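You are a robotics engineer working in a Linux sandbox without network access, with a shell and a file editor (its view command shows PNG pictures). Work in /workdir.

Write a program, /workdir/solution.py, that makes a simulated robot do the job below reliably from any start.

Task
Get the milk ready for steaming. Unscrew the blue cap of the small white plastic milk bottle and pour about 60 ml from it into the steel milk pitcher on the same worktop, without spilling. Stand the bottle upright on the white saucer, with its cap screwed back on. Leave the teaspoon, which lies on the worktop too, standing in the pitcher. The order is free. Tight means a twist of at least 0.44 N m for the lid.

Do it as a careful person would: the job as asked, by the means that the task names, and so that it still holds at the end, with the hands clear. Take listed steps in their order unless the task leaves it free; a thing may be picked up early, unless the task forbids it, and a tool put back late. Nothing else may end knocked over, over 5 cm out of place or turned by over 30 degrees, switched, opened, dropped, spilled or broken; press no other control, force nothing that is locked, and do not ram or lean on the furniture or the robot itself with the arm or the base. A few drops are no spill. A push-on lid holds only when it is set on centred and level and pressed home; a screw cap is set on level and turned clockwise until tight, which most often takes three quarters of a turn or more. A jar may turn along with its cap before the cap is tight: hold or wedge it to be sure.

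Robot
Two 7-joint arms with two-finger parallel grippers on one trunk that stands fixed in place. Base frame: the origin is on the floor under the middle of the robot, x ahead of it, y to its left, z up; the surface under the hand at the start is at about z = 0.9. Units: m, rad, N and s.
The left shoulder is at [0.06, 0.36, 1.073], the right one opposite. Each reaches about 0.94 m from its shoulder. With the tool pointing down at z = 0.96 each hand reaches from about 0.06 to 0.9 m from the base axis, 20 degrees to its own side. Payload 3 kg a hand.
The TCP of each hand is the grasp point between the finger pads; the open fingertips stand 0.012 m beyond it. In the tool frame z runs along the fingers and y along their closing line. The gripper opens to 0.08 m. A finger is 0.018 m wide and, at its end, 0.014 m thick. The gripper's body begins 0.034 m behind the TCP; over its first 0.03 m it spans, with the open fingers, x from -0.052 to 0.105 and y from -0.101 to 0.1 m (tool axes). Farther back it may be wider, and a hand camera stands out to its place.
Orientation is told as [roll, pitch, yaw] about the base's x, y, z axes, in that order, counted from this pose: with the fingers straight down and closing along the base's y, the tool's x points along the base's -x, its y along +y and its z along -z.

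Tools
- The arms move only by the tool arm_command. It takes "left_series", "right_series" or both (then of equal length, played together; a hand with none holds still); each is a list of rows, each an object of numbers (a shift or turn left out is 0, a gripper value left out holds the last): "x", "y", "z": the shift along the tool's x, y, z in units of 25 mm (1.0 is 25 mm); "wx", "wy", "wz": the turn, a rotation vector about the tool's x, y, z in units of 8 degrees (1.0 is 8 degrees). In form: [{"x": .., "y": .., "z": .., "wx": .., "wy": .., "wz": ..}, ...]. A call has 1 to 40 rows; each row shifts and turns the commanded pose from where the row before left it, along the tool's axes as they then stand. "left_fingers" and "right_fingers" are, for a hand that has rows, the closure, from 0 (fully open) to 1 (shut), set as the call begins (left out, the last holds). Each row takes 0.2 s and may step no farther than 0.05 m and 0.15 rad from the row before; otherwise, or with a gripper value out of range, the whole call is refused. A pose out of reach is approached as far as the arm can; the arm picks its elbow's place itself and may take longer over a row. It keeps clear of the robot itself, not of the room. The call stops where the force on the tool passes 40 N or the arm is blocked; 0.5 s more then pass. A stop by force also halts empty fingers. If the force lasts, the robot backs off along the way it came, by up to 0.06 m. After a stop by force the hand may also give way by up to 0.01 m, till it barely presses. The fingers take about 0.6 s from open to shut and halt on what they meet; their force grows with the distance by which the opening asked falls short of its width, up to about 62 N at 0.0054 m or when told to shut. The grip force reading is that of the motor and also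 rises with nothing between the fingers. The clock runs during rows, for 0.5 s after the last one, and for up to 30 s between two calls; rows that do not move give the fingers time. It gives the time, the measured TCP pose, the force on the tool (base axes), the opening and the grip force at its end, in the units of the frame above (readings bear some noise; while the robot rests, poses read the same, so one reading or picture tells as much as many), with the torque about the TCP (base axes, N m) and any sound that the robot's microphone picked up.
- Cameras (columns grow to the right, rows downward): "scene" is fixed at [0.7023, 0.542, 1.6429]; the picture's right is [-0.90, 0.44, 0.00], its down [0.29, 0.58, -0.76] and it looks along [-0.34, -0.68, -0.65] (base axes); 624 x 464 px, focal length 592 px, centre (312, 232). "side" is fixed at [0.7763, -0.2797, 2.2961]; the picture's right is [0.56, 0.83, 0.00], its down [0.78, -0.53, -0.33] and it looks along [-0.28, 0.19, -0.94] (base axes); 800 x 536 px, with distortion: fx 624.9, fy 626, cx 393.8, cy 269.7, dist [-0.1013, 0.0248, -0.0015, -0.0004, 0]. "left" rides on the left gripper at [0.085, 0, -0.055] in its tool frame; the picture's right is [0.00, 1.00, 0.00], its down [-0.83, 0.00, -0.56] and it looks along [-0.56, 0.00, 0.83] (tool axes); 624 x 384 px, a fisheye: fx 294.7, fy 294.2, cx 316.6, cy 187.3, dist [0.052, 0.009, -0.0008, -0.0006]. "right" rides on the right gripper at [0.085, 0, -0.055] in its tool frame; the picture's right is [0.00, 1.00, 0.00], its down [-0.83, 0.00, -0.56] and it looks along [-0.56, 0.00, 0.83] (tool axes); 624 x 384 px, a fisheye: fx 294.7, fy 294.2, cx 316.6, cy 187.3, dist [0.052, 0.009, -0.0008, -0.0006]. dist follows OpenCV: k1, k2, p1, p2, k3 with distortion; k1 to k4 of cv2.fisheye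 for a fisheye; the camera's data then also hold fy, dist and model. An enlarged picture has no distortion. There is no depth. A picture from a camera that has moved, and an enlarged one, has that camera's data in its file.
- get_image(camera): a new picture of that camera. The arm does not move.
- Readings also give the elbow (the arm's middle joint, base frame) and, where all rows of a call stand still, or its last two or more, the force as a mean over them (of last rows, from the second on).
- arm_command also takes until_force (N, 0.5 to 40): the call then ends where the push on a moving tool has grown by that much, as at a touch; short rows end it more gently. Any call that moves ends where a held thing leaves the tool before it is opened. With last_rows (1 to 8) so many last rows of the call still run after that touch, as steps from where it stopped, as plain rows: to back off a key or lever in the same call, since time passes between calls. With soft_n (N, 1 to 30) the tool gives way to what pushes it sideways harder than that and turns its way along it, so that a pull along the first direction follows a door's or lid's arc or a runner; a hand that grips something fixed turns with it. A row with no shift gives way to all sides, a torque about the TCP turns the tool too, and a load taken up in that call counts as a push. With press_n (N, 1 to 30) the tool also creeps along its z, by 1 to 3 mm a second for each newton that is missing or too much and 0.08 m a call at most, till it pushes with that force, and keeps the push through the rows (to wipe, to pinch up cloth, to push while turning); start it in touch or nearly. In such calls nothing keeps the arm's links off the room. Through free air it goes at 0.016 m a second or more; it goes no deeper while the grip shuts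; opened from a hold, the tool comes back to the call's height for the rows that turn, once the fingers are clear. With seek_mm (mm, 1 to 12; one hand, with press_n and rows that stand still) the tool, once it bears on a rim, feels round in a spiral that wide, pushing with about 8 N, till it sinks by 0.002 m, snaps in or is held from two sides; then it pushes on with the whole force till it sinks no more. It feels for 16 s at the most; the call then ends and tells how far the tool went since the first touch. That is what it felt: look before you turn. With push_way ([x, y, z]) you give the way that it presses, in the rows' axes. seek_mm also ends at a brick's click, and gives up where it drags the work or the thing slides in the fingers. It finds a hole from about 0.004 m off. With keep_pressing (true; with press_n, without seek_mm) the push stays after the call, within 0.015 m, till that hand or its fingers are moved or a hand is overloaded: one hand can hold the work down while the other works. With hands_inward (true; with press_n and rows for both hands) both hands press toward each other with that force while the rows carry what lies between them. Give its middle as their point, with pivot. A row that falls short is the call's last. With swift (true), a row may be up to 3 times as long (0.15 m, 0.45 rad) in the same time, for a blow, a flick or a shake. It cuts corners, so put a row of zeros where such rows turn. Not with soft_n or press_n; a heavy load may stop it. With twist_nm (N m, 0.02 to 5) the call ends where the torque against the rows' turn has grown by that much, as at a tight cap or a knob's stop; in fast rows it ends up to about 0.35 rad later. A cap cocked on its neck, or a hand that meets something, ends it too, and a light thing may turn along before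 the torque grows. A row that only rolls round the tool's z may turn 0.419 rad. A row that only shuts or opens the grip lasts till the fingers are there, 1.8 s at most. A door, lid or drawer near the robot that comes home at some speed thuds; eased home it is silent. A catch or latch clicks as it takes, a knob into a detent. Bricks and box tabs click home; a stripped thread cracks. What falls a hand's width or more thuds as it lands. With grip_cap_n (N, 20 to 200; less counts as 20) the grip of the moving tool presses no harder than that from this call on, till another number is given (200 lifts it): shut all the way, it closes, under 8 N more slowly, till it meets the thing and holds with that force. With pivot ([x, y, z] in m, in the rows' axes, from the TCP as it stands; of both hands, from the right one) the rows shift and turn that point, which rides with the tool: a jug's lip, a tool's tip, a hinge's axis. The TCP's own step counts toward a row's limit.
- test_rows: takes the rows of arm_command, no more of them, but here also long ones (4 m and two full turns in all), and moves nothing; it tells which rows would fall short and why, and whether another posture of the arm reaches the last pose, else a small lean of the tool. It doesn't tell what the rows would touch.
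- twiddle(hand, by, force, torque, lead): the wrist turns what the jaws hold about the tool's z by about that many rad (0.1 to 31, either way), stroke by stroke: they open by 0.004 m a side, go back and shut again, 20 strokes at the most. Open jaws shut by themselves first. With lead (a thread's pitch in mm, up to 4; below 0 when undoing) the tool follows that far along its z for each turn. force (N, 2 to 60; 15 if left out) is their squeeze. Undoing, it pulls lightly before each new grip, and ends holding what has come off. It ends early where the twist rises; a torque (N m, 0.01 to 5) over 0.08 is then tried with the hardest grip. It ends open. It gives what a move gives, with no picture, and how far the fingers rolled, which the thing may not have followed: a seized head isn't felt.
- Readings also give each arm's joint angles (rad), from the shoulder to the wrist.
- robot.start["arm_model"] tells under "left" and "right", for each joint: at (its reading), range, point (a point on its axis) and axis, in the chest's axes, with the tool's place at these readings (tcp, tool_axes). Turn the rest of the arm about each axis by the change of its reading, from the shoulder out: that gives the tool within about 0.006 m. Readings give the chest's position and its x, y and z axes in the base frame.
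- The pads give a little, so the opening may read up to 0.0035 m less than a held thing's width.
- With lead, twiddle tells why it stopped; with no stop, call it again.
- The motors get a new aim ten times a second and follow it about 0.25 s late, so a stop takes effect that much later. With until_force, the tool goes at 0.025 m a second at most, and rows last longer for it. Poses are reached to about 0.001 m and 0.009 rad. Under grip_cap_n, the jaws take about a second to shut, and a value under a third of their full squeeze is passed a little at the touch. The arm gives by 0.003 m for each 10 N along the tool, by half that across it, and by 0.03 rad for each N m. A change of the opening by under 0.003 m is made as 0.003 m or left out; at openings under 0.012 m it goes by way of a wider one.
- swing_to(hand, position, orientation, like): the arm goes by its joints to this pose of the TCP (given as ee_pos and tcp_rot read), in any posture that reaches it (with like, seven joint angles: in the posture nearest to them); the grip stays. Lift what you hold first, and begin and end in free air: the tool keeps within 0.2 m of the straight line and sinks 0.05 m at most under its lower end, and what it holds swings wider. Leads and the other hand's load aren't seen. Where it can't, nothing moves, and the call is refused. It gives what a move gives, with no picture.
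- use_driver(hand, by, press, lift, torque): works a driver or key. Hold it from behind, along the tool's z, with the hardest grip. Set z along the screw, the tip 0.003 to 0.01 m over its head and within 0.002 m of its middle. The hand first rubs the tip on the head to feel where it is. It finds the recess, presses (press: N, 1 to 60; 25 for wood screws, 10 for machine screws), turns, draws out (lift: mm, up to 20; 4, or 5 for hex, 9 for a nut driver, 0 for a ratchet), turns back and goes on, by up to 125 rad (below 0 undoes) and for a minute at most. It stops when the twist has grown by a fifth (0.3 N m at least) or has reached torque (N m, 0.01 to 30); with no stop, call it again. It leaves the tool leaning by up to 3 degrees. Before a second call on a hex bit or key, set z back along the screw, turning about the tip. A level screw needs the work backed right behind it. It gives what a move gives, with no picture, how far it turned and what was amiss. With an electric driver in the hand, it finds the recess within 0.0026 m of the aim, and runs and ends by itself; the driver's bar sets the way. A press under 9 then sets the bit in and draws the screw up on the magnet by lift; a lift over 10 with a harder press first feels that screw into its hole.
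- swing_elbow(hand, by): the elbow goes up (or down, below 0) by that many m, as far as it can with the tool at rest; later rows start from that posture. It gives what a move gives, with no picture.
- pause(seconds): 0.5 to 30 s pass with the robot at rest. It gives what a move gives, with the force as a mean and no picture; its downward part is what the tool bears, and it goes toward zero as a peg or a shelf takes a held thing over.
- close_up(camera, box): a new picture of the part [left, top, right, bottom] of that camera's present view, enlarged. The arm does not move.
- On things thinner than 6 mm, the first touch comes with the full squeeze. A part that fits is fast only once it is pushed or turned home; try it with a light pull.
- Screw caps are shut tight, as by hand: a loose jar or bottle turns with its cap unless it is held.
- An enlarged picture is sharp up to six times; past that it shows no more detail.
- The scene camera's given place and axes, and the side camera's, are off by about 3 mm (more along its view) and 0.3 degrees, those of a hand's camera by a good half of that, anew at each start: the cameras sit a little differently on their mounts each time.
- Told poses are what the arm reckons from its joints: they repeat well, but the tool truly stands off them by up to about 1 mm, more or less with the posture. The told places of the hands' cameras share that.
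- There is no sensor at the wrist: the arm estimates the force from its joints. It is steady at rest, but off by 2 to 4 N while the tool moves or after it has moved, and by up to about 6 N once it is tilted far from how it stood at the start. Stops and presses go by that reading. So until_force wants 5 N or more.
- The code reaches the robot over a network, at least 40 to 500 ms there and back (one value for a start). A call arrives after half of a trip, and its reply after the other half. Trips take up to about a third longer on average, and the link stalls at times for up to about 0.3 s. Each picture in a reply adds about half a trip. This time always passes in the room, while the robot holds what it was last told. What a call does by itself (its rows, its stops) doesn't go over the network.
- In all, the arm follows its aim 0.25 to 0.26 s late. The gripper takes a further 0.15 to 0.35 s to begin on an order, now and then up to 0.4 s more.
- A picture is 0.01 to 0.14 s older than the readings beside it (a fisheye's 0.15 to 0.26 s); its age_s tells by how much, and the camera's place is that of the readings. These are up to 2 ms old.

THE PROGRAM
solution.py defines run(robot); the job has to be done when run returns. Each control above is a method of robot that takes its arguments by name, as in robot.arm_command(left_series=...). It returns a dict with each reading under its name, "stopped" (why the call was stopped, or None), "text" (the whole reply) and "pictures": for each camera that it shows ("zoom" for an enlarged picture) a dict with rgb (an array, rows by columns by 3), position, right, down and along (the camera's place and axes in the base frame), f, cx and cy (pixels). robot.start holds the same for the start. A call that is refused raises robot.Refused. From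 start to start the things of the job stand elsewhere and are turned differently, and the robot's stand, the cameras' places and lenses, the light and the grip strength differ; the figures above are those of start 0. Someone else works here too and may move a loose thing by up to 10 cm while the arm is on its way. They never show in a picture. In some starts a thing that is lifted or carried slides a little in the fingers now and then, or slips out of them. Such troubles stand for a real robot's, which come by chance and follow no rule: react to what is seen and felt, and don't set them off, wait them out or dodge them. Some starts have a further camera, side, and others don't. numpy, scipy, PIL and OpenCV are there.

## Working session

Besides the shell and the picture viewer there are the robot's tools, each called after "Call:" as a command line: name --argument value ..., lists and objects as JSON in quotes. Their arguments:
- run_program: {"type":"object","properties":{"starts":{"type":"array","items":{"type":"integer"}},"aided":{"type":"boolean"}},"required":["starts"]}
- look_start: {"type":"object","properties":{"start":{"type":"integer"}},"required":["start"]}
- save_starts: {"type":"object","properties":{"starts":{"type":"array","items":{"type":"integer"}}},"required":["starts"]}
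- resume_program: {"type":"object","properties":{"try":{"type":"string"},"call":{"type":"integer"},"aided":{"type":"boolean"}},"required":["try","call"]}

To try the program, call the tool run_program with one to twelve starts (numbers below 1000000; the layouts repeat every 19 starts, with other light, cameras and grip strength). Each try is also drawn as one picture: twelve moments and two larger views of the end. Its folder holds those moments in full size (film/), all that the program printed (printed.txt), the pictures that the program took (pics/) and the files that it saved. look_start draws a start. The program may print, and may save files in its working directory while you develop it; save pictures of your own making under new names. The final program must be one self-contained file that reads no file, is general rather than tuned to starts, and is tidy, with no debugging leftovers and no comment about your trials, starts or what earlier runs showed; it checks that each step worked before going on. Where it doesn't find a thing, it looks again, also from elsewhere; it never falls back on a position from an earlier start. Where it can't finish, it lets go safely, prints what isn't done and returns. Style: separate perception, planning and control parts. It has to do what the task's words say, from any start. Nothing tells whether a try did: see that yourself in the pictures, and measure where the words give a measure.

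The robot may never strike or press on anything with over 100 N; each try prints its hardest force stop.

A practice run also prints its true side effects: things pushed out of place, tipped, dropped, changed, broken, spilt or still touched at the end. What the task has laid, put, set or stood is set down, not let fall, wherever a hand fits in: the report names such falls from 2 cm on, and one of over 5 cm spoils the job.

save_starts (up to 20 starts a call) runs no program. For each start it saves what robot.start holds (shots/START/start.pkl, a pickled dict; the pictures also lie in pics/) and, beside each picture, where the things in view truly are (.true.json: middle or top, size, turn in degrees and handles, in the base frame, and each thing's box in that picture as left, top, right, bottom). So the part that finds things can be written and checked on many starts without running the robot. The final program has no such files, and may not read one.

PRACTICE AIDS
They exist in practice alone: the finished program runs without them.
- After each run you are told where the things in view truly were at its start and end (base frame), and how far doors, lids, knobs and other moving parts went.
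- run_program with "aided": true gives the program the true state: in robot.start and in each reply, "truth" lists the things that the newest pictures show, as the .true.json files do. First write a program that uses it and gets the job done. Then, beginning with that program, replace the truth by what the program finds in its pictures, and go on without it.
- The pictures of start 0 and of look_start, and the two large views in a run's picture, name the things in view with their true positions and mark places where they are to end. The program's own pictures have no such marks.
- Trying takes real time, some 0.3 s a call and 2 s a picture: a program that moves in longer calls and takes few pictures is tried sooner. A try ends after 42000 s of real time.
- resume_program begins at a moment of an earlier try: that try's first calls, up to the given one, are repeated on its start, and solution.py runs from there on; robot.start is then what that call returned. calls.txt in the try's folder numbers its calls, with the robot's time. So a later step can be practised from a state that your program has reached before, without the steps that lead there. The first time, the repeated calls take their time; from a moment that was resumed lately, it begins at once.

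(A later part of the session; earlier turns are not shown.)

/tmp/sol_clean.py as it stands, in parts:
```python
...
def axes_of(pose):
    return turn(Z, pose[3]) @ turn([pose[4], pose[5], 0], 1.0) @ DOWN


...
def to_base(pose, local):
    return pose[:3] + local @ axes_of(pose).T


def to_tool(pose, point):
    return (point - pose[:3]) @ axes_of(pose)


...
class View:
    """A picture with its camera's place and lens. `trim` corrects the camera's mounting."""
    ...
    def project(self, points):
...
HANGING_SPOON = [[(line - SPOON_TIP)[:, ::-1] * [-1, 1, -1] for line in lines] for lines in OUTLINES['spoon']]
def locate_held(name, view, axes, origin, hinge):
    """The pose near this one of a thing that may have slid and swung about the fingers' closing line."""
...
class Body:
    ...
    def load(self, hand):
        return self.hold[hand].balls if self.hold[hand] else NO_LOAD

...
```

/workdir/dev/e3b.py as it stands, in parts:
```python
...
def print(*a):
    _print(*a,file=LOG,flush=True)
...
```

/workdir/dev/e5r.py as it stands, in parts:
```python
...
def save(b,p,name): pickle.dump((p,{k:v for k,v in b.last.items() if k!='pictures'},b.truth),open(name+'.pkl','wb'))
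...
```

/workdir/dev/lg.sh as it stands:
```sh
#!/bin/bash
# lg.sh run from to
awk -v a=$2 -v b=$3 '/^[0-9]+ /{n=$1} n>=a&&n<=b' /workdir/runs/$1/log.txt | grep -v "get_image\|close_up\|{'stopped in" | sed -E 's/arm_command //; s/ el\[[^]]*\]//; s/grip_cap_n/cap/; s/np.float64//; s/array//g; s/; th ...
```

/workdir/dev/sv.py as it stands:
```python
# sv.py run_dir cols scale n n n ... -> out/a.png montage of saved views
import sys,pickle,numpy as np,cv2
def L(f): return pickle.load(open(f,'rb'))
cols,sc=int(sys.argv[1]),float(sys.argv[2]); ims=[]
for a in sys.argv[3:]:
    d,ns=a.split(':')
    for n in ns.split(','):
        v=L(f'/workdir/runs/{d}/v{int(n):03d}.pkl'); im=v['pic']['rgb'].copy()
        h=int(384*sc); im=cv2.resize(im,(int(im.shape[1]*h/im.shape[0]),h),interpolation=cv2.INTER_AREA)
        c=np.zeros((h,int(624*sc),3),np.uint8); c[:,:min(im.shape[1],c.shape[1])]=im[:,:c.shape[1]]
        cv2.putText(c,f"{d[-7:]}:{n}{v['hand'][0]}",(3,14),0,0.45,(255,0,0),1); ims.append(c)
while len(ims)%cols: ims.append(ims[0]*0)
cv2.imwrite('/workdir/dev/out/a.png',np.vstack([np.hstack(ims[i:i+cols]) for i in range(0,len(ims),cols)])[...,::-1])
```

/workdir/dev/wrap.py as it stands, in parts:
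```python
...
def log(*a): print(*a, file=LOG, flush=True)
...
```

```bash
cd /workdir/dev && ./lg.sh 016_start46 168 400 185 | grep -v "{'\|refine\| T " | awk '{print}' | head -75
```

```text
168 t=342.0 attempt/recover pause {seconds: 1.5} 
169 t=344.3 attempt/recover {left: 7} | l [0.7942, 0.1463, 1.1243] [0.002, 0.522, -2.061] F[-1.0, 3.0, -3.8] g0.0 45.1 
170 t=352.4 park/travel {left: 37} | l [0.4193, 0.3408, 1.3795] [-0.004, -0.002, 0.004] F[-1.5, 0.7, -2.6] g0.0 44.9 
   choose ('left', ([ 0.7741,  0.1261,  0.916 , -3.1416,  0.    ,  0.6109]), 0.32) 1.2 s
   choose ('left', ([ 0.7741,  0.1261,  0.916 , -3.1416,  0.    ,  0.6109]), 0.32) 0.8 s
173 t=361.8 approach/go {left: 40} | l [0.7719, 0.1263, 1.1605] [-0.005, 0.606, -3.128] F[-2.2, 1.6, -2.6] g0.0 45.3 
174 t=364.0 approach/go {left: 8} | l [0.7743, 0.1257, 1.0563] [0.005, 0.616, -3.138] F[-1.4, 2.2, -2.6] g0.0 45.3 
   TROUBLE no clear way was found
178 t=367.7 attempt/recover pause {seconds: 1.5} 
179 t=369.6 attempt/recover {left: 6} | l [0.7226, 0.1264, 1.1293] [0.005, 0.616, -3.138] F[-0.9, 3.0, -1.0] g0.0 45.3 
180 t=378.2 park/travel {left: 40} | l [0.4479, 0.3218, 1.3731] [0.005, 0.059, -0.274] F[-1.3, 0.9, -3.1] g0.0 45.2 
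181 t=380.7 park/travel {left: 9} | l [0.4198, 0.3397, 1.3797] [-0.002, 0.002, 0.004] F[0.2, 0.9, -1.3] g0.0 44.6 
   choose None 0.0 s
   choose ('left', ([ 0.8771,  0.2284,  0.9198, -1.8174,  0.1745,  0.5236]), 2.49) 3.0 s
183 t=389.4 approach/go {left: 33} | l [0.8526, 0.23, 1.0615] [0.196, 0.52, -1.77] F[-1.4, 0.9, -2.0] g0.0 44.9 
186 t=392.0 lift_spoon/approach {left: 5, left_fingers: 0.725, cap: 200} | l [0.8526, 0.23, 1.0616] [0.196, 0.52, -1.77] F[-1.5, 1.0, -1.9] g0.022 0.1 
187 t=394.3 lift_spoon/approach {left: 8} | l [0.8797, 0.2283, 0.9447] [0.194, 0.52, -1.77] F[-1.6, -0.2, -1.0] g0.022 0.1 
190 t=396.1 fetch_spoon/lift_spoon {left: 3} | l [0.8798, 0.2294, 0.9263] [0.192, 0.518, -1.721] F[-1.0, 1.0, -1.6] g0.022 0.0 
191 t=397.9 fetch_spoon/lift_spoon {until_force: 5.0, left: 6} | l [0.8808, 0.2282, 0.9193] [0.192, 0.518, -1.721] F[-1.0, 2.2, -0.5] g0.022 0.0 | STOP row 6 (left hand): touch
192 t=399.2 fetch_spoon/lift_spoon {left: 3} | l [0.8809, 0.2282, 0.9193] [0.192, 0.518, -1.721] F[-1.0, 2.0, -0.7] g0.022 0.0 
193 t=402.1 lift_spoon/take {left: 9, left_fingers: 1.0, cap: 60} | l [0.8802, 0.2281, 0.9202] [0.19, 0.522, -1.723] F[-0.2, 1.7, 0.6] g0.0018 59.5 
194 t=403.7 fetch_spoon/lift_spoon {left: 5} | l [0.8801, 0.2281, 0.9449] [0.19, 0.524, -1.723] F[-1.2, 2.0, -2.8] g0.0018 58.6 
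195 t=405.8 fetch_spoon/lift_spoon {left: 7} | l [0.8555, 0.2317, 1.0594] [0.19, 0.524, -1.723] F[-2.2, 1.1, -1.7] g0.0018 59.1 
   choose ('left', ([ 0.5864,  0.1144,  0.9198, -0.4325,  0.1745,  0.5236]), 1.37) 3.2 s
198 t=415.5 put_aside/go {left: 38} | l [0.587, 0.1128, 0.9799] [0.19, 0.516, -0.382] F[0.1, 1.5, 0.3] g0.0018 59.1 
200 t=417.4 fetch_spoon/put_aside {left: 5} | l [0.5865, 0.1144, 0.9399] [0.192, 0.516, -0.382] F[-1.7, 1.5, -1.0] g0.0018 59.0 
201 t=418.7 put_aside/put_down {left: 3} | l [0.5864, 0.1145, 0.9277] [0.187, 0.526, -0.384] F[-1.1, 1.5, 0.1] g0.0018 58.9 
202 t=420.7 put_aside/put_down {until_force: 7.0, left: 10} | l [0.5865, 0.1145, 0.9197] [0.192, 0.518, -0.381] F[-0.7, 1.3, 1.2] g0.0018 59.1 | STOP row 7 (left hand): touch
203 t=422.8 put_aside/put_down {left: 5, left_fingers: 0.725, cap: 200} | l [0.5864, 0.1145, 0.9197] [0.192, 0.518, -0.381] F[-0.7, 1.0, 0.9] g0.0216 0.0 
204 t=425.0 put_aside/put_down {left: 8} | l [0.5866, 0.1143, 1.01] [0.195, 0.527, -0.38] F[-1.8, 0.6, -2.1] g0.0216 0.0 
205 t=430.3 park/travel {left: 23} | l [0.4176, 0.34, 1.3797] [-0.002, -0.003, 0.002] F[-0.1, 1.9, -1.5] g0.0216 0.1 
   choose ('right', ([0.5514, 0.1332, 0.916 , 2.7091, 0.    , 0.6109]), 0.32) 1.0 s
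   choose ('right', ([0.5514, 0.1332, 0.916 , 2.7091, 0.    , 0.6109]), 0.32) 0.9 s
208 t=439.9 approach/go {right: 40} | r [0.5521, 0.1333, 1.0926] [-0.005, 0.609, 2.703] F[0.3, -1.7, -0.2] g0.0698 0.1 
209 t=441.2 approach/go {right: 3} | r [0.5513, 0.1332, 1.0559] [0.005, 0.613, 2.709] F[-0.3, 1.2, 0.0] g0.0698 0.0 
   choose ('right', ([0.5466, 0.1346, 0.916 , 2.3882, 0.    , 0.6109]), 0.32) 0.8 s
214 t=446.9 approach/go {right: 16} | r [0.5468, 0.1349, 1.0566] [0.003, 0.611, 2.4] F[-0.1, -2.2, -1.5] g0.0698 0.0 
217 t=450.0 lift_spoon/approach {right: 5, right_fingers: 0.725, cap: 200} | r [0.5467, 0.1347, 1.0567] [0.004, 0.611, 2.395] F[-0.2, -1.1, -0.3] g0.022 0.1 
218 t=452.3 lift_spoon/approach {right: 8} | r [0.5467, 0.1353, 0.9404] [-0.004, 0.606, 2.398] F[-0.4, 0.3, -1.2] g0.022 0.1 
221 t=454.1 fetch_spoon/lift_spoon {right: 3} | r [0.5442, 0.1364, 0.9224] [0.002, 0.613, 2.402] F[-1.3, 0.9, 0.9] g0.022 0.0 
222 t=456.2 fetch_spoon/lift_spoon {until_force: 5.0, right: 6} | r [0.5446, 0.1367, 0.915] [-0.002, 0.615, 2.405] F[0.1, 1.2, -0.4] g0.022 0.0 | STOP row 6 (right hand): touch
223 t=457.5 fetch_spoon/lift_spoon {right: 3} | r [0.5448, 0.1366, 0.915] [-0.002, 0.615, 2.405] F[0.2, 1.1, -0.9] g0.022 0.1 
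224 t=460.4 lift_spoon/take {right: 9, right_fingers: 1.0, cap: 60} | r [0.5448, 0.1365, 0.9159] [-0.002, 0.615, 2.405] F[0.3, 0.5, -0.7] g0.0061 58.8 
225 t=462.0 fetch_spoon/lift_spoon {right: 5} | r [0.5449, 0.1364, 0.9406] [-0.002, 0.614, 2.403] F[-0.8, 0.4, -0.6] g0.0061 59.2 
226 t=464.1 fetch_spoon/lift_spoon {right: 7} | r [0.5449, 0.1357, 1.0563] [-0.002, 0.612, 2.407] F[-0.7, 1.4, -2.7] g0.0061 58.9 
   held spoon shift [  5.3  -5.9 -24.6] swing -14.1 at [0.6257 0.0619 1.0263] fit 0.32
229 test right hand would fall short: row 1, 2 (row 1: the arm would meet the other arm; short by 0.028 m and 0.0 rad; another posture of the arm reaches the last pose)
230 test right hand would fall short: row 1, 2 (row 1: the arm would meet the other arm; short by 0.028 m and 0.0 rad; another posture of the arm reaches the last pose)
231 test right hand would fall short: row 1, 2, 3 (row 1: the arm would meet the other arm; short by 0.028 m and 0.0 rad; another posture of the arm reaches the last pose)
232 test right hand would fall short: row 1, 2 (row 1: the arm would meet the other arm; short by 0.028 m and 0.0 rad; another posture of the arm reaches the last pose)
233 test right hand would fall short: row 1, 2, 3, 4 (row 1: the arm would meet the other arm; short by 0.028 m and 0.0 rad; another posture of the arm reaches the last pose)
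   choose None 3.4 s
234 test right hand would fall short: row 1, 2, 3, 4, 5 (row 1: the arm would meet the other arm; short by 0.028 m and 0.0 rad; another posture of the arm reaches the last pose)
235 test right hand would fall short: row 1, 2, 3 (row 1: the arm would meet the other arm; short by 0.028 m and 0.0 rad; another posture of the arm reaches the last pose)
236 test right hand would fall short: row 1, 2 (row 1: the arm would meet the other arm; short by 0.028 m and 0.0 rad; another posture of the arm reaches the last pose)
237 test right hand would fall short: row 1, 2, 3, 4, 5, 6 (row 1: the arm would meet the other arm; short by 0.028 m and 0.0 rad; another posture of the arm reaches the last pose)
   choose None 3.1 s
238 test right hand would fall short: row 1, 2 (row 1: the arm would meet the other arm; short by 0.028 m and 0.0 rad; another posture of the arm reaches the last pose)
239 test right hand would fall short: row 1, 2 (row 1: the arm would meet the other arm; short by 0.028 m and 0.0 rad; another posture of the arm reaches the last pose)
240 test right hand would fall short: row 1, 2 (row 1: the arm would meet the other arm; short by 0.028 m and 0.0 rad; another posture of the arm reaches the last pose)
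241 test right hand would fall short: row 1, 2 (row 1: the arm would meet the other arm; short by 0.028 m and 0.0 rad; another posture of the arm reaches the last pose)
242 test right hand would fall short: row 1, 2, 3 (row 1: the arm would meet the other arm; short by 0.028 m and 0.0 rad; another posture of the arm reaches the last pose)
   choose None 3.3 s
   choose None 0.0 s
243 test right hand would fall short: row 1, 2, 3, 4 (row 1: the arm would meet the other arm; short by 0.028 m and 0.0 rad; another posture of the arm reaches the last pose)
244 test right hand would fall short: row 1, 2, 3 (row 1: the arm would meet the other arm; short by 0.028 m and 0.0 rad; another posture of the arm reaches the last pose)
245 test right hand would fall short: row 1, 2, 3, 4, 5 (row 1: the arm would meet the other arm; short by 0.028 m and 0.0 rad; another posture of the arm reaches the last pose)
246 test right hand would fall short: row 1, 2 (row 1: the arm would meet the other arm; short by 0.028 m and 0.0 rad; another posture of the arm reaches the last pose)
247 test right hand would fall short: row 1, 2, 3, 4, 5, 6 (row 1: the arm would meet the other arm; short by 0.028 m and 0.0 rad; another posture of the arm reaches the last pose)
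   choose None 3.6 s
248 test right hand would fall short: row 1, 2 (row 1: the arm would meet the other arm; short by 0.028 m and 0.0 rad; another posture of the arm reaches the last pose)
249 test right hand would fall short: row 1, 2 (row 1: the arm would meet the other arm; short by 0.028 m and 0.0 rad; another posture of the arm reaches the last pose)
250 test right hand would fall short: row 1, 2 (row 1: the arm would meet the other arm; short by 0.028 m and 0.0 rad; another posture of the arm reaches the last pose)
251 test right hand would fall short: row 1, 2 (row 1: the arm would meet the other arm; short by 0.028 m and 0.0 rad; another posture of the arm reaches the last pose)
252 test right hand would fall short: row 1, 2 (row 1: the arm would meet the other arm; short by 0.028 m and 0.0 rad; another posture of the arm reaches the last pose)
```

```bash
cd /workdir/dev && cat > moved.py <<'E'
import glob,re,sys,numpy as np
for f in sorted(sum([glob.glob(f'/workdir/runs/{p}/log.txt') for p in sys.argv[1:]],[])):
    last={};call='';hands={};ev=[]
    for l in open(f):
        if re.match(r'\d+ t=',l):
            call=' '.join(l.split()[:3])
            for h,p in re.findall(r'\| ([lr]) \[([^\]]*)\]',l): hands[h]=np.array(eval(p))
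        m=re.match(r'\s+T (.*) \[(.*)\] (\S+) (\S+)',l)
        if m and m[1]!='lid':
            p=np.array(eval(m[2]));n=m[1]
            if n in last and np.hypot(*(p-last[n][0])[:2])>0.012 and abs(p[2]-last[n][0][2])<0.004 and p[2]<0.99 and min(np.linalg.norm(h-p) for h in hands.values())>0.09:
                ev.append(f'{n} {last[n][0][:2]}->{p[:2]} yaw {last[n][1]}->{m[3]} @{call} hand {min(np.linalg.norm(h-p) for h in hands.values()):.2f}')
            last[n]=(p,m[3])
    if ev: print(f.split('/')[3],*ev,sep='\n    ')
E
python3 moved.py '00[6-9]_*' '014_*' '016_*' | cut -c1-200
```

```text
009_start50
    teaspoon [0.632 0.158]->[0.535 0.131] yaw 131.0->129.0 @134 t=291.7 lift_spoon/approach hand 0.13
016_start49
    teaspoon [0.588 0.205]->[0.59  0.298] yaw 11.0->-14.0 @171 t=336.7 lift_spoon/approach hand 0.11
```

```bash
cd /workdir/dev && n=$(grep -E "^[0-9]+ .*lift_spoon/approach" ../runs/016_start49/log.txt | head -1| cut -d' ' -f1); ./lg.sh 016_start49 $((n-5)) $((n+30)) 170 | grep -v "{'" | head -48
```

```text
166 t=328.8 approach/go {right: 40} | r [0.5505, 0.1831, 1.1644] [-0.004, 0.591, -3.004] F[0.2, -1.1, -0.4] g0.0697 0.0 
167 t=331.5 approach/go {right: 10} | r [0.5535, 0.1986, 1.0564] [0.003, 0.611, -2.927] F[1.8, -0.1, -0.5] g0.0697 0.1 
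   refine spoon [0.5846 0.2046 0.9    0.1953] 0.52
170 t=334.4 lift_spoon/approach {right: 5, right_fingers: 0.725, cap: 200} | r [0.5535, 0.1986, 1.0566] [0.003, 0.611, -2.927] F[1.8, -0.2, -0.5] g0.0225 0.0 
171 t=336.7 lift_spoon/approach {right: 8} | r [0.5539, 0.198, 0.9406] [-0.003, 0.618, -2.95] F[0.2, -1.0, 0.5] g0.0225 0.1 
      T teaspoon [0.59, 0.298, 0.907] -14.0 13
   refine spoon [0.5778 0.21   0.9    0.0985] 0.07
   refine spoon [0.5937 0.2981 0.9    2.8246] 0.31
   refine spoon [ 0.5117  0.316   0.9    -0.1697] 0.13
   refine spoon [0.6237 0.2908 0.9    2.8678] 0.12
177 t=340.6 fetch_spoon/lift_spoon {right: 3} | r [0.5534, 0.1992, 0.9217] [0.002, 0.609, -2.946] F[-0.9, -1.4, -0.1] g0.0225 0.1 
178 t=342.5 fetch_spoon/lift_spoon {until_force: 5.0, right: 6} | r [0.5541, 0.2009, 0.9174] [-0.005, 0.616, -2.95] F[-0.8, -2.4, -0.5] g0.0225 0.1 
179 t=345.4 lift_spoon/take {right: 9, right_fingers: 1.0, cap: 60} | r [0.5539, 0.2017, 0.9175] [-0.011, 0.614, -2.951] F[0.0, -1.9, 0.8] g0.0 33.9 
180 t=347.5 lift_spoon/take {right: 5, right_fingers: 0.6, cap: 200} | r [0.554, 0.2015, 0.9178] [-0.016, 0.615, -2.953] F[0.4, -1.1, 0.1] g0.032 0.1 
      T milk pitcher [0.386, 0.018, 0.948] -177.0 0
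   TROUBLE the right hand did not get hold of the spoon
181 t=349.6 attempt/recover pause {seconds: 1.5} 
182 t=351.6 attempt/recover {right: 6} | r [0.5033, 0.1874, 0.9849] [-0.005, 0.608, -2.95] F[1.0, -0.9, -0.2] g0.032 0.1 
      T milk pitcher [0.384, 0.016, 0.948] -176.0 0
183 t=360.3 park/travel {right: 40} | r [0.4415, -0.3559, 1.3476] [-0.005, 0.161, 0.867] F[-0.4, 0.1, -1.6] g0.032 0.1 
184 t=364.2 park/travel {right: 16} | r [0.4207, -0.5499, 1.3704] [0.0, 0.002, 0.005] F[-0.9, 1.2, 0.7] g0.032 0.0 
   choose ('right', ([0.5537, 0.1985, 0.916 , 3.3369, 0.    , 0.6109]), 0.93) 0.8 s
   choose ('right', ([0.5537, 0.1985, 0.916 , 3.3369, 0.    , 0.6109]), 0.93) 1.0 s
187 t=373.7 approach/go {right: 40} | r [0.5533, 0.1828, 1.1658] [-0.002, 0.6, -3.021] F[0.1, -3.6, 0.6] g0.032 0.0 
188 t=376.4 approach/go {right: 10} | r [0.554, 0.1986, 1.0556] [0.005, 0.609, -2.941] F[-0.7, 0.0, 0.8] g0.032 0.0 
   refine spoon [0.5912 0.2076 0.9    0.1353] 0.04
   refine spoon [0.5898 0.301  0.9    2.8591] 0.22
   refine spoon [ 0.5104  0.32    0.9    -0.0961] 0.12
   refine spoon [0.6251 0.2846 0.9    3.0591] 0.14
194 test right hand would fall short: row 2, 3, 4 (row 2: the arm would meet the other arm; short by 0.006 m and 0.227 rad; another posture of the arm reaches the last po
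   choose None 1.0 s
   choose None 0.0 s
   choose ('right', ([0.5812, 0.1084, 1.2   , 1.8692, 0.    , 0.    ]), 1.27) 1.4 s
196 t=386.6 find/go {right: 31} | r [0.5807, 0.1076, 1.1999] [-0.005, -0.003, 1.87] F[-0.1, 0.1, 0.1] g0.032 0.0 
   refine spoon [0.5895 0.1998 0.9    0.0841] 0.08
   refine spoon [0.596  0.3014 0.9    2.9703] 0.25
   refine spoon [ 0.54    0.3031  0.9    -0.3081] 0.16
```

```bash
cd /workdir/dev && cat > second.py <<'E'
import glob,re,sys,collections
out=collections.defaultdict(list)
for f in sorted(glob.glob('/workdir/runs/01[46]_*/log.txt')):
    L=open(f).read().split('\n'); st=None
    for l in L:
        m=re.match(r'(\d+) t=\S+ (\S+) (\S+) (.*)',l)
        if m and m[3]=='arm_command': st=('2nd' if m[2].endswith('/approach') and 'fingers' not in m[4] else '1st' if m[2]=='approach/go' else m[2]); first=True
        m=re.match(r'\s+refine (\w+) .* (\S+)$',l)
        if m and first: out[m[1],st].append(float(m[2])); first=False
for k,v in sorted(out.items()): print(k,len(v),sorted(v)[:14], 'max',max(v))
E
python3 second.py; python3 sv.py 3 0.8 016_start49:172,174,197 2>&1 | tail -1
```

```text
('bottle', '1st') 33 [0.0, 0.0, 0.0, 0.0, 0.0, 0.0, 0.0, 0.69, 0.73, 0.74, 0.75, 0.76, 0.79, 0.79] max 0.89
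('bottle', '2nd') 26 [0.54, 0.55, 0.56, 0.56, 0.58, 0.59, 0.6, 0.6, 0.6, 0.6, 0.61, 0.62, 0.64, 0.64] max 0.79
('bottle', 'find/go') 98 [0.0, 0.0, 0.0, 0.0, 0.0, 0.0, 0.0, 0.0, 0.0, 0.0, 0.0, 0.0, 0.0, 0.0] max 0.93
('pitcher', 'attempt/pour') 12 [0.54, 0.63, 0.69, 0.69, 0.69, 0.71, 0.72, 0.75, 0.78, 0.79, 0.8, 0.9] max 0.9
('pitcher', 'find/go') 9 [0.0, 0.35, 0.45, 0.46, 0.59, 0.59, 0.6, 0.65, 0.66] max 0.66
('pitcher', 'watch_pitcher/go') 16 [0.44, 0.45, 0.46, 0.57, 0.59, 0.6, 0.65, 0.66, 0.69, 0.71, 0.72, 0.78, 0.79, 0.84] max 0.86
('saucer', '1st') 7 [0.79, 0.79, 0.85, 0.86, 0.87, 0.88, 0.89] max 0.89
('saucer', '2nd') 7 [0.66, 0.68, 0.72, 0.74, 0.74, 0.77, 0.88] max 0.88
('spoon', '1st') 43 [0.03, 0.04, 0.04, 0.04, 0.06, 0.07, 0.17, 0.43, 0.49, 0.49, 0.5, 0.5, 0.5, 0.51] max 0.67
('spoon', '2nd') 11 [0.07, 0.4, 0.5, 0.5, 0.51, 0.52, 0.53, 0.57, 0.58, 0.63, 0.71] max 0.71
('spoon', 'approach') 24 [0.49, 0.5, 0.52, 0.53, 0.53, 0.54, 0.58, 0.6, 0.62, 0.62, 0.63, 0.64, 0.65, 0.68] max 0.78
('spoon', 'find/go') 33 [0.02, 0.03, 0.03, 0.03, 0.03, 0.04, 0.04, 0.04, 0.04, 0.04, 0.04, 0.04, 0.04, 0.05] max 0.08
```

View /workdir/dev/out/a.png

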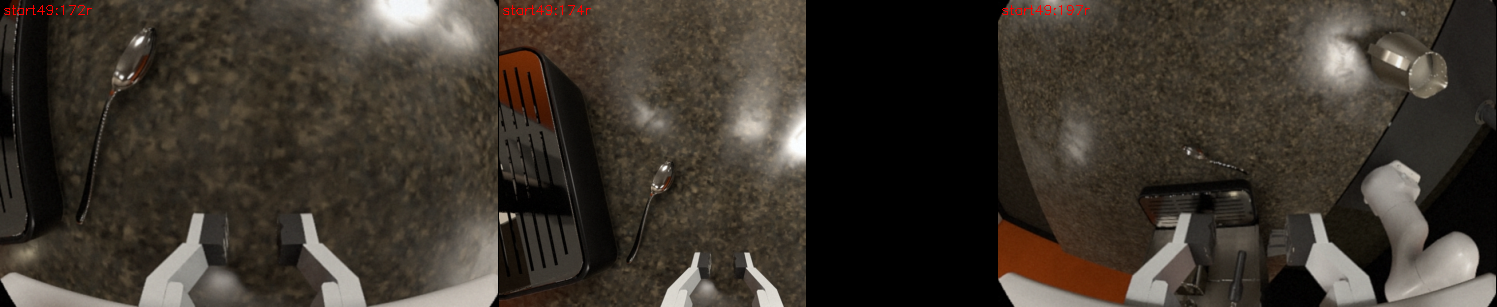

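```bash
cd /workdir/dev && ls ../runs/016_start39/v1[6-7]*.pkl | head -12 | xargs -n1 basename | tr '\n' ' '; ls ../runs/016_start52/v2[0-2]*.pkl | xargs -n1 basename | tr '\n' ' '; echo; ./lg.sh 016_start52 197 260 150 | grep -E "TROUBLE|refine|choose|take|T teas" | head -40; python3 - <<'E'
import json,glob
for s in (0,7,11,14):
    T=json.load(open(glob.glob(f'/workdir/shots/{s}/pics/*scene.true.json')[0]))
    T=T if isinstance(T,list) else T.get('things',T)
    print(s,[(t['name'],t.get('centre',t.get('top')),t['size'],t.get('yaw')) for t in T if t['name'] not in('milk bottle','lid','teaspoon','milk pitcher','saucer')])
E
```

```text
v162.pkl v163.pkl v164.pkl v165.pkl v166.pkl v169.pkl v170.pkl v171.pkl v172.pkl v173.pkl v176.pkl v177.pkl v204.pkl v205.pkl v206.pkl v214.pkl v215.pkl v218.pkl v219.pkl v222.pkl v223.pkl 
      T teaspoon [0.754, 0.245, 0.908] -69.0 176
   choose ('left', ([ 0.6229,  0.0995,  0.916 , -3.1416,  0.    ,  0.6109]), 0.32) 0.8 s
   choose ('left', ([ 0.6229,  0.0995,  0.916 , -3.1416,  0.    ,  0.6109]), 0.32) 0.6 s
   refine spoon [0.6577 0.1029 0.9    0.0368] 0.07
   refine spoon [ 0.7546  0.2392  0.9    -1.3722] 0.46
   TROUBLE no clear way was found
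   choose ('left', ([0.7487, 0.2683, 0.9158, 1.7694, 0.    , 0.4887]), 24.03) 0.7 s
   choose ('left', ([0.7487, 0.2683, 0.9158, 1.7694, 0.    , 0.4887]), 24.03) 0.7 s
   refine spoon [ 0.7523  0.2465  0.9    -1.2642] 0.5
   choose ('left', ([0.7429, 0.2747, 0.9158, 1.668 , 0.    , 0.4887]), 28.25) 0.7 s
   refine spoon [ 0.7523  0.2465  0.9    -1.269 ] 0.5
   refine spoon [ 0.752   0.2476  0.9    -1.2898] 0.5
227 t=398.2 lift_spoon/take {left: 9, left_fingers: 1.0, cap: 60} | l [0.7435, 0.2768, 0.9152] [0.007, 0.49, 1.644] F[0.8, 1.9, 1.5] g0.0015 56.5 
      T teaspoon [0.749, 0.243, 0.915] -76.0 91
228 t=400.2 lift_spoon/take {left: 5, left_fingers: 0.6, cap: 200} | l [0.7433, 0.2767, 0.9159] [0.007, 0.49, 1.644] F[0.9, 1.2, 1.8] g0.0316 0.1 
      T teaspoon [0.758, 0.246, 0.907] -68.0 18
   TROUBLE the left hand did not get hold of the spoon
   choose ('left', ([0.7433, 0.2761, 0.9158, 1.6424, 0.    , 0.4887]), 28.07) 1.1 s
   choose ('left', ([0.7433, 0.2761, 0.9158, 1.6424, 0.    , 0.4887]), 28.07) 0.6 s
   refine spoon [ 0.7567  0.2494  0.9    -1.213 ] 0.54
   refine spoon [ 0.7566  0.2492  0.9    -1.2098] 0.52
244 t=429.9 lift_spoon/take {left: 9, left_fingers: 1.0, cap: 60} | l [0.7462, 0.2767, 0.9163] [0.003, 0.482, 1.725] F[-0.1, 0.3, 5.2] g0.0014 56.1 
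      T teaspoon [0.754, 0.244, 0.913] -72.0 91
245 t=431.8 lift_spoon/take {left: 5, left_fingers: 0.6, cap: 200} | l [0.7459, 0.2768, 0.9151] [0.0, 0.489, 1.723] F[-0.2, 1.6, 2.6] g0.0325 0.0 
      T teaspoon [0.768, 0.25, 0.907] -66.0 0
   TROUBLE the left hand did not get hold of the spoonTraceback (most recent call last):
  File "<stdin>", line 5, in <module>
KeyError: 'size'
```

```bash
cd /workdir/dev && python3 sv.py 3 0.75 016_start39:162,169,176 016_start52:204,214,222 && python3 - <<'E'
import json,glob
for s in (0,7,11):
    T=json.load(open(glob.glob(f'/workdir/shots/{s}/pics/*scene.true.json')[0]))
    T=T if isinstance(T,list) else T.get('things',T)
    print(s,[{k:v for k,v in t.items() if k not in('box','handles')} for t in T if t['name'] not in('milk bottle','lid','teaspoon','milk pitcher','saucer')])
E
```

```text
0 [{'name': 'chocolate syrup lid', 'centre': [0.288, -0.534, 1.104], 'moves': 'turns', 'axis': [-0.9, -0.44, 0.0], 'pivot': [0.298, -0.554, 1.102], 'now': 163.0, 'shut_open': [0.0, 165.0]}, {'name': 'stemmed glass', 'centre': [0.355, -0.465, 0.981], 'size': [0.089, 0.087, 0.162], 'yaw': 90.0, 'tilt': 0, 'foot_top_z': [0.9, 1.062]}, {'name': 'steam wand', 'centre': [0.471, 0.325, 1.104], 'moves': 'turns', 'axis': [-1.0, -0.05, 0.0], 'pivot': [0.468, 0.384, 1.132], 'now': 42.0, 'shut_open': [0.0, 65.0]}, {'name': 'power button', 'centre': [0.495, 0.405, 1.164], 'moves': 'slides', 'axis': [-0.42, 0.91, 0.0], 'now': -0.0, 'shut_open': [0.0, 0.002]}, {'name': 'shot glass', 'centre': [0.511, -0.509, 0.934], 'size': [0.062, 0.06, 0.068], 'yaw': 20.0, 'tilt': 0, 'foot_top_z': [0.9, 0.968]}, {'name': 'espresso button', 'centre': [0.521, 0.417, 1.164], 'moves': 'slides', 'axis': [-0.42, 0.91, 0.0], 'now': -0.0, 'shut_open': [0.0, 0.002]}, {'name': 'syrup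 cap', 'centre': [0.353, -0.669, 1.202], 'size': [0.034, 0.034, 0.021], 'yaw': 130.0, 'tilt': 0, 'foot_top_z': [1.191, 1.212]}, {'name': 'long coffee button', 'centre': [0.546, 0.429, 1.164], 'moves': 'slides', 'axis': [-0.42, 0.91, 0.0], 'now': -0.0, 'shut_open': [0.0, 0.002]}, {'name': 'steam dial', 'centre': [0.537, 0.415, 1.123], 'moves': 'turns', 'axis': [-0.42, 0.91, 0.0], 'pivot': [0.532, 0.426, 1.123], 'now': 0.0, 'shut_open': [0.0, -60.0]}, {'name': 'chocolate syrup bottle', 'centre': [0.307, -0.573, 1.003], 'size': [0.102, 0.06, 0.206], 'yaw': 116.0, 'tilt': 0, 'foot_top_z': [0.9, 1.106]}, {'name': 'rinse button', 'centre': [0.571, 0.441, 1.164], 'moves': 'slides', 'axis': [-0.42, 0.91, 0.0], 'now': -0.0, 'shut_open': [0.0, 0.002]}]
7 [{'name': 'chocolate syrup lid', 'centre': [0.388, -0.434, 1.104], 'moves': 'turns', 'axis': [-0.9, -0.44, 0.0], 'pivot': [0.398, -0.454, 1.102], 'now': 163.0, 'shut_open': [0.0, 165.0]}, {'name': 'steam wand', 'centre': [0.571, 0.425, 1.104], 'moves': 'turns', 'axis': [-1.0, -0.05, 0.0], 'pivot': [0.568, 0.483, 1.132], 'now': 42.0, 'shut_open': [0.0, 65.0]}, {'name': 'syrup cap', 'centre': [0.453, -0.569, 1.202], 'size': [0.034, 0.034, 0.021], 'yaw': 130.0, 'tilt': 0, 'foot_top_z': [1.191, 1.212]}, {'name': 'power button', 'centre': [0.595, 0.505, 1.164], 'moves': 'slides', 'axis': [-0.42, 0.91, 0.0], 'now': -0.0, 'shut_open': [0.0, 0.002]}, {'name': 'stemmed glass', 'centre': [0.455, -0.365, 0.981], 'size': [0.089, 0.087, 0.162], 'yaw': 90.0, 'tilt': 0, 'foot_top_z': [0.9, 1.062]}, {'name': 'espresso button', 'centre': [0.621, 0.517, 1.164], 'moves': 'slides', 'axis': [-0.42, 0.91, 0.0], 'now': -0.0, 'shut_open': [0.0, 0.002]}, {'name': 'steam dial', 'centre': [0.637, 0.515, 1.123], 'moves': 'turns', 'axis': [-0.42, 0.91, 0.0],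 'pivot': [0.632, 0.526, 1.123], 'now': 0.0, 'shut_open': [0.0, -60.0]}, {'name': 'long coffee button', 'centre': [0.646, 0.529, 1.164], 'moves': 'slides', 'axis': [-0.42, 0.91, 0.0], 'now': -0.0, 'shut_open': [0.0, 0.002]}, {'name': 'chocolate syrup bottle', 'centre': [0.407, -0.473, 1.003], 'size': [0.102, 0.06, 0.206], 'yaw': 116.0, 'tilt': 0, 'foot_top_z': [0.9, 1.106]}, {'name': 'rinse button', 'centre': [0.672, 0.54, 1.164], 'moves': 'slides', 'axis': [-0.42, 0.91, 0.0], 'now': -0.0, 'shut_open': [0.0, 0.002]}, {'name': 'shot glass', 'centre': [0.611, -0.409, 0.934], 'size': [0.062, 0.06, 0.068], 'yaw': 20.0, 'tilt': 0, 'foot_top_z': [0.9, 0.968]}]
11 [{'name': 'steam wand', 'centre': [0.521, 0.375, 1.104], 'moves': 'turns', 'axis': [-1.0, -0.05, 0.0], 'pivot': [0.518, 0.433, 1.132], 'now': 42.0, 'shut_open': [0.0, 65.0]}, {'name': 'syrup cap', 'centre': [0.403, -0.619, 1.202], 'size': [0.034, 0.034, 0.021], 'yaw': 130.0, 'tilt': 0, 'foot_top_z': [1.191, 1.212]}, {'name': 'chocolate syrup lid', 'centre': [0.338, -0.484, 1.104], 'moves': 'turns', 'axis': [-0.9, -0.44, 0.0], 'pivot': [0.348, -0.504, 1.102], 'now': 163.0, 'shut_open': [0.0, 165.0]}, {'name': 'power button', 'centre': [0.545, 0.455, 1.164], 'moves': 'slides', 'axis': [-0.42, 0.91, 0.0], 'now': -0.0, 'shut_open': [0.0, 0.002]}, {'name': 'espresso button', 'centre': [0.571, 0.467, 1.164], 'moves': 'slides', 'axis': [-0.42, 0.91, 0.0], 'now': -0.0, 'shut_open': [0.0, 0.002]}, {'name': 'steam dial', 'centre': [0.587, 0.465, 1.123], 'moves': 'turns', 'axis': [-0.42, 0.91, 0.0], 'pivot': [0.582, 0.476, 1.123], 'now': 0.0, 'shut_open': [0.0, -60.0]}, {'name': 'long coffee button', 'centre': [0.596, 0.479, 1.164], 'moves': 'slides', 'axis': [-0.42, 0.91, 0.0], 'now': -0.0, 'shut_open': [0.0, 0.002]}, {'name':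 'stemmed glass', 'centre': [0.405, -0.415, 0.981], 'size': [0.089, 0.087, 0.162], 'yaw': 90.0, 'tilt': 0, 'foot_top_z': [0.9, 1.062]}, {'name': 'rinse button', 'centre': [0.622, 0.49, 1.164], 'moves': 'slides', 'axis': [-0.42, 0.91, 0.0], 'now': -0.0, 'shut_open': [0.0, 0.002]}, {'name': 'shot glass', 'centre': [0.561, -0.459, 0.934], 'size': [0.062, 0.06, 0.068], 'yaw': 20.0, 'tilt': 0, 'foot_top_z': [0.9, 0.968]}, {'name': 'chocolate syrup bottle', 'centre': [0.357, -0.523, 1.003], 'size': [0.102, 0.06, 0.206], 'yaw': 116.0, 'tilt': 0, 'foot_top_z': [0.9, 1.106]}]
```

View /workdir/dev/out/a.png

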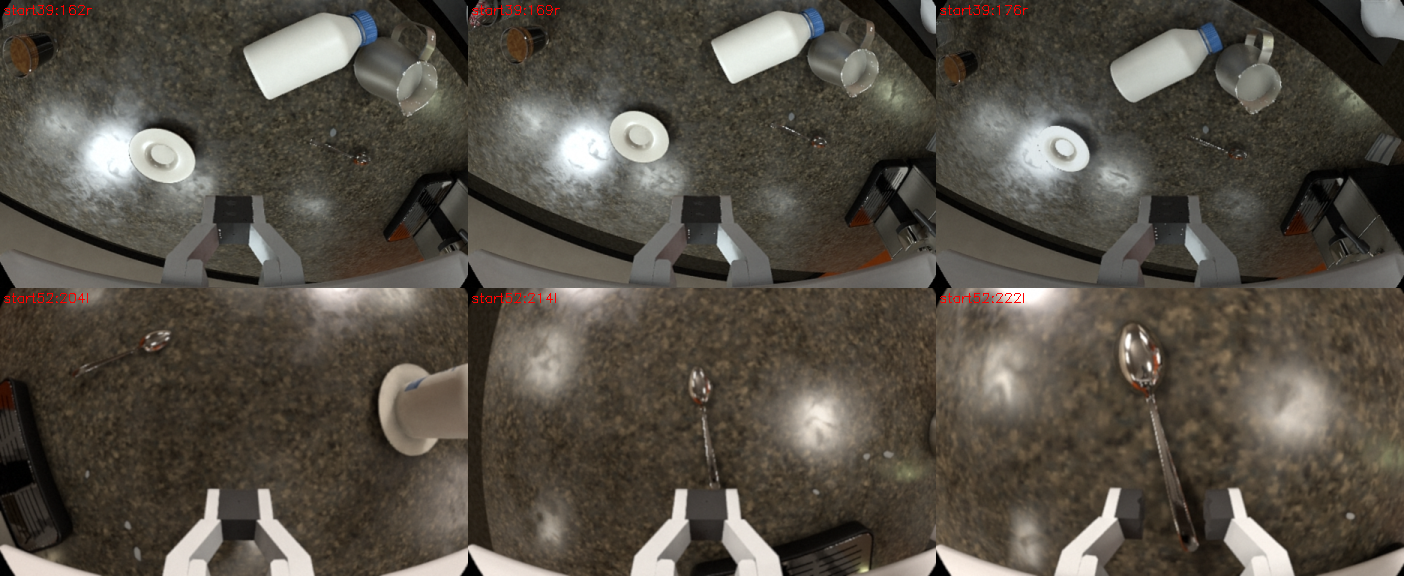

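View /workdir/runs/016_start39/film/11_1219s.png

```text
The path /workdir/runs/016_start39/film/11_1219s.png does not exist. Please provide a valid path.
```

```bash
ls /workdir/runs/016_start39/film/
```

```text
00_0s.png
01_22s.png
02_66s.png
03_88s.png
04_124s.png
05_147s.png
06_187s.png
07_251s.png
08_302s.png
09_358s.png
10_421s.png
11_491s.png
```

```bash
cd /workdir/dev && for f in ../runs/01[46]_*/log.txt; do x=$(grep -h "held spoon" $f | sed -E 's/ *held spoon shift//; s/ at \[[^]]*\]//' | tr -s ' ' | tr '\n' ';'); [ -n "$x" ] && echo $(dirname $f | cut -c9-) $x; done; grep -h "choose" ../runs/016_start4[45]/log.txt ../runs/016_start55/log.txt | cut -c1-120 | tail -32; python3 - <<'E'
from PIL import Image
a=Image.open('/workdir/start0/pics/000_side.png').convert('RGB'); b=Image.open('/workdir/runs/016_start39/film/11_491s.png').convert('RGB')
print(a.size,b.size); W=Image.new('RGB',(a.width+b.width,max(a.height,b.height))); W.paste(a,(0,0)); W.paste(b,(a.width,0)); W.save('/workdir/dev/out/b.png')
E
```

```text
016_start44 [ 4.4 0.5 -7.4] swing -4.3 fit 0.31; [24.4 11.3 3.7] swing -14.9 fit 0.39;
016_start45 [3.2 0.5 1.6] swing 0.9 fit 0.43; [-1.4 -1.8 -1.5] swing 0.2 fit 0.62;
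016_start46 [ 5.3 -5.9 -24.6] swing -14.1 fit 0.32; [ 4.9 -5.3 -26.7] swing -15.3 fit 0.36;
016_start52 [ 0.3 -4. -31.4] swing -18.0 fit 0.27;
016_start55 [ 0. -0.4 -0.9] swing -0.5 fit 0.53; [-0.5 0.9 -0.8] swing 0.5 fit 0.74;
   choose ('right', array([0.5699, 0.1225, 1.2   , 0.7578, 0.    , 0.    ]), 0.31) 0.8 s
   choose ('right', array([0.5174, 0.1693, 1.2   , 1.2814, 0.    , 0.    ]), 0.76) 0.6 s
   choose ('right', array([ 0.6248,  0.1795,  1.0061,  0.4092, -0.    , -0.8029]), 0.27) 0.8 s
   choose ('left', array([ 0.6932,  0.2638,  1.1927, -2.2088,  0.    , -0.2793]), 5.84) 1.1 s
   choose ('right', array([0.57  , 0.1229, 1.2   , 0.7581, 0.    , 0.    ]), 0.19) 1.6 s
   choose ('left', array([ 0.4585, -0.1763,  1.052 , -0.9317,  0.    ,  0.    ]), 0.0) 1.3 s
   choose ('right', array([ 0.5637,  0.0452,  1.0339,  1.2731,  0.0005, -0.058 ]), 6.38) 1.7 s
   choose ('left', array([ 0.528 ,  0.2162,  1.1927, -0.8176,  0.    , -0.2793]), 5.28) 2.0 s
   choose ('left', array([ 0.5762, -0.079 ,  1.0498, -0.7034, -0.002 ,  0.0252]), 1.66) 1.3 s
   choose ('right', array([ 0.58  , -0.08  ,  1.052 ,  0.4939,  0.    ,  0.    ]), 0.23) 0.8 s
   choose ('right', array([ 0.7685, -0.1339,  1.0586,  0.3104, -0.005 ,  0.0172]), 1.03) 1.5 s
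   choose ('right', array([ 0.7252, -0.1466,  1.2   ,  0.3104,  0.    ,  0.    ]), 0.21) 0.4 s
   choose ('left', array([ 0.8768,  0.1743,  0.9159, -2.1741,  0.    ,  0.733 ]), 2.28) 1.2 s
   choose ('left', array([ 0.8768,  0.1743,  0.9159, -2.1741,  0.    ,  0.733 ]), 2.28) 0.4 s
   choose ('left', array([ 0.5962,  0.1431,  1.2   , -0.9079,  0.    ,  0.    ]), 0.52) 0.7 s
   choose ('left', array([ 0.5873,  0.1431,  1.0099, -0.3859,  0.    , -0.6967]), 0.0) 1.1 s
   choose ('right', array([ 0.6355,  0.0497,  1.1927,  1.9703,  0.    , -0.2793]), 6.52) 0.9 s
   choose ('left', array([ 0.5926,  0.1451,  1.2   , -0.3835,  0.    ,  0.    ]), 0.0) 0.4 s
   choose ('left', array([ 0.5191, -0.084 ,  1.052 , -0.7689,  0.    ,  0.    ]), 0.0) 0.8 s
   choose ('right', array([ 0.6862,  0.0894,  1.0308,  1.9723,  0.0014, -0.0697]), 8.8) 1.4 s
   choose ('left', array([ 0.546 ,  0.1983,  1.1927, -0.122 ,  0.    , -0.2793]), 5.28) 2.2 s
   choose ('left', array([ 0.498 , -0.0777,  1.0503, -0.7858,  0.    ,  0.0288]), 1.65) 1.7 s
   choose ('right', array([ 0.5   , -0.08  ,  1.052 ,  0.5667,  0.    ,  0.    ]), 0.09) 0.6 s
   choose ('right', array([ 0.6762, -0.1686,  1.0596,  0.3021, -0.001 ,  0.0168]), 0.11) 1.9 s
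   choose ('right', array([ 0.675 , -0.1683,  1.2   ,  0.3021,  0.    ,  0.    ]), 0.0) 0.3 s
   choose ('left', array([ 0.565 ,  0.1121,  0.916 , -1.5228,  0.    ,  0.6109]), 0.32) 1.4 s
   choose ('left', array([ 0.565 ,  0.1121,  0.916 , -1.5228,  0.    ,  0.6109]), 0.32) 0.7 s
   choose ('left', array([ 0.6466,  0.1855,  1.2   , -0.2893,  0.    ,  0.    ]), 0.0) 1.0 s
   choose ('left', array([ 0.6463,  0.2899,  1.2   , -0.2893,  0.    ,  0.    ]), 0.05) 0.7 s
   choose ('left', array([ 0.6389,  0.1915,  1.0058, -0.638 ,  0.    , -0.7941]), 0.12) 1.3 s
   choose ('right', array([ 0.6613,  0.0867,  1.1927,  1.7182,  0.    , -0.2793]), 5.61) 1.0 s
   choose ('left', array([ 0.6461,  0.1859,  1.2   , -0.2889,  0.    ,  0.    ]), 0.03) 0.3 s
(800, 536) (640, 400)
```

View /workdir/dev/out/b.png

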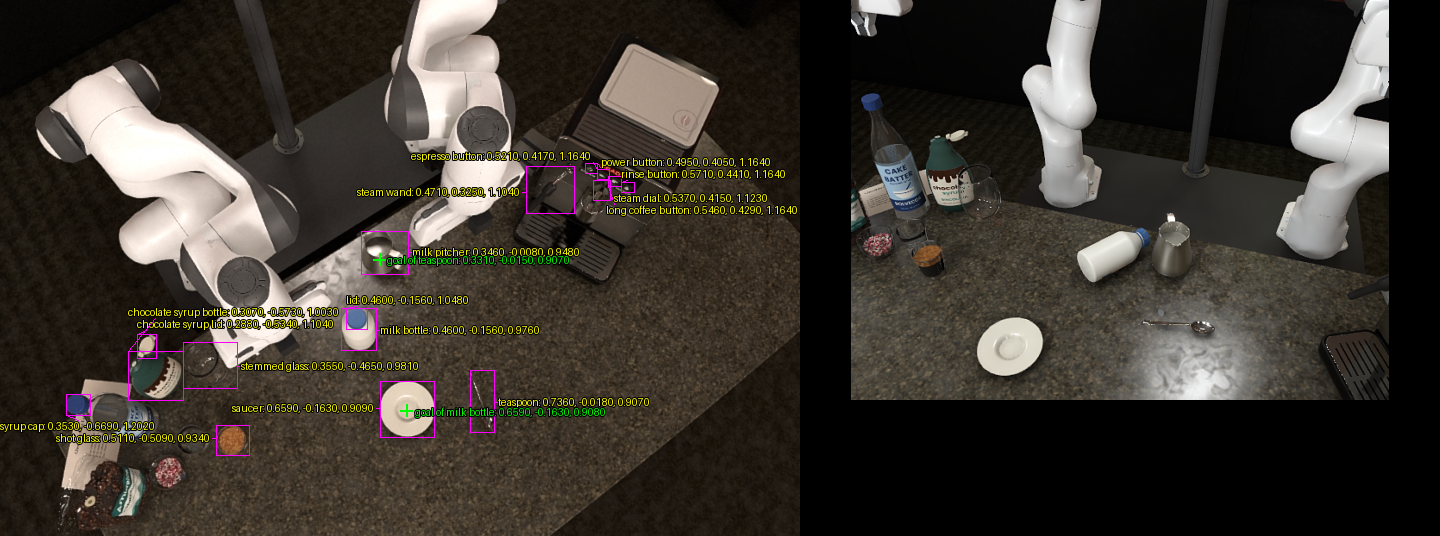

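```bash
cd /workdir/dev && cat > sp1.py <<'E'
import pickle,glob,sys,numpy as np
sys.path.insert(0,'/tmp'); from sol_clean import *
np.set_printoptions(precision=1,suppress=True,linewidth=200)
tiles=[]
for f in sorted(glob.glob('/workdir/runs/01[46]_*/v*.pkl')):
    if int(f[-7:-4])<100: continue
    d=pickle.load(open(f,'rb'))
    h=d['hand']
    if d['where'][-1]!='measure' or not d['hold'][h] or d['hold'][h][0]!='spoon' or d['pic'].get('model')=='fisheye': continue
    v=View(d['pic'],h,d['trim']); p=d['pose'][h]; _,a,o=d['hold'][h]; A=axes_of(p)@a; O=to_base(p,o)
    img=d['pic']['rgb'].copy()
    A2,O2,fit=locate_held('spoon',v,A,O,axes_of(p)[:,1])
    for (aa,oo,c) in ((A,O,(0,255,0)),(A2,O2,(255,0,0))):
        for lines in HANGING_SPOON:
            for l in lines:
                for q in v.project(l@aa.T+oo)[::2]: cv2.circle(img,tuple(int(x) for x in q),2,c,-1)
    T=d['truth']['teaspoon']; ctr=O+0.07*A[:,2]; c2=O2+0.07*A2[:,2]
    print(f[14:],'fit',round(fit,2),'true-prior',to_tool(p,np.array(T['centre']))*1e3-to_tool(p,ctr)*1e3,'true-meas',to_tool(p,np.array(T['centre']))*1e3-to_tool(p,c2)*1e3,T['tilt'],round(d['gap'][h],4))
    tiles.append(cv2.resize(img,(380,int(380*img.shape[0]/img.shape[1]))))
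H=max(t.shape[0] for t in tiles); tiles=[np.pad(t,((0,H-t.shape[0]),(0,0),(0,0))) for t in tiles]
while len(tiles)%5: tiles.append(0*tiles[0])
cv2.imwrite('out/a.png',np.vstack([np.hstack(tiles[i:i+5]) for i in range(0,len(tiles),5)])[...,::-1])
E
python3 sp1.py
```

```text
Traceback (most recent call last):
  File "/workdir/dev/sp1.py", line 9, in <module>
    if d['where'][-1]!='measure' or not d['hold'][h] or d['hold'][h][0]!='spoon' or d['pic'].get('model')=='fisheye': continue
       ~~~~~~~~~~^^^^
IndexError: list index out of range
```

```bash
cd /workdir/dev && sed -i "s/if d\['where'\]\[-1\]!='measure'/if d['where'][-1:]!=['measure']/" sp1.py && python3 sp1.py
```

```text
016_start44/v187.pkl fit 0.31 true-prior [-0.5 -0.8  4.2] true-meas [-3.  -0.  -0.3] 0 0.0065
016_start44/v203.pkl fit 0.39 true-prior [-5.8 -0.1  2.4] true-meas [ 3.3 -0.5 -1. ] 83 0.0061
016_start45/v179.pkl fit 0.43 true-prior [3.7 0.2 5.4] true-meas [ 1.9 -2.3  4.4] 7 0.0069
016_start45/v187.pkl fit 0.62 true-prior [ 1.5 -3.2  4.3] true-meas [ 0.2 -1.   3.3] 81 0.0069
016_start46/v228.pkl fit 0.32 true-prior [ 2.6 -0.4  6.5] true-meas [-1.2 -1.3 -5.4] 18 0.0061
016_start46/v321.pkl fit 0.36 true-prior [ 1.9 -1.2  7.1] true-meas [-1.3 -1.4 -5.2] 19 0.0061
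016_start52/v194.pkl fit 0.27 true-prior [ 2.  -1.1  4.3] true-meas [ 1.8 -2.7 -7.7] 21 0.0061
016_start55/v178.pkl fit 0.53 true-prior [ 1.2 -0.5  5.4] true-meas [ 1.6 -0.5  5.4] 1 0.0066
016_start55/v193.pkl fit 0.74 true-prior [ 1.3 -0.3  4.4] true-meas [ 0.4 -0.8  4. ] 81 0.0066
```

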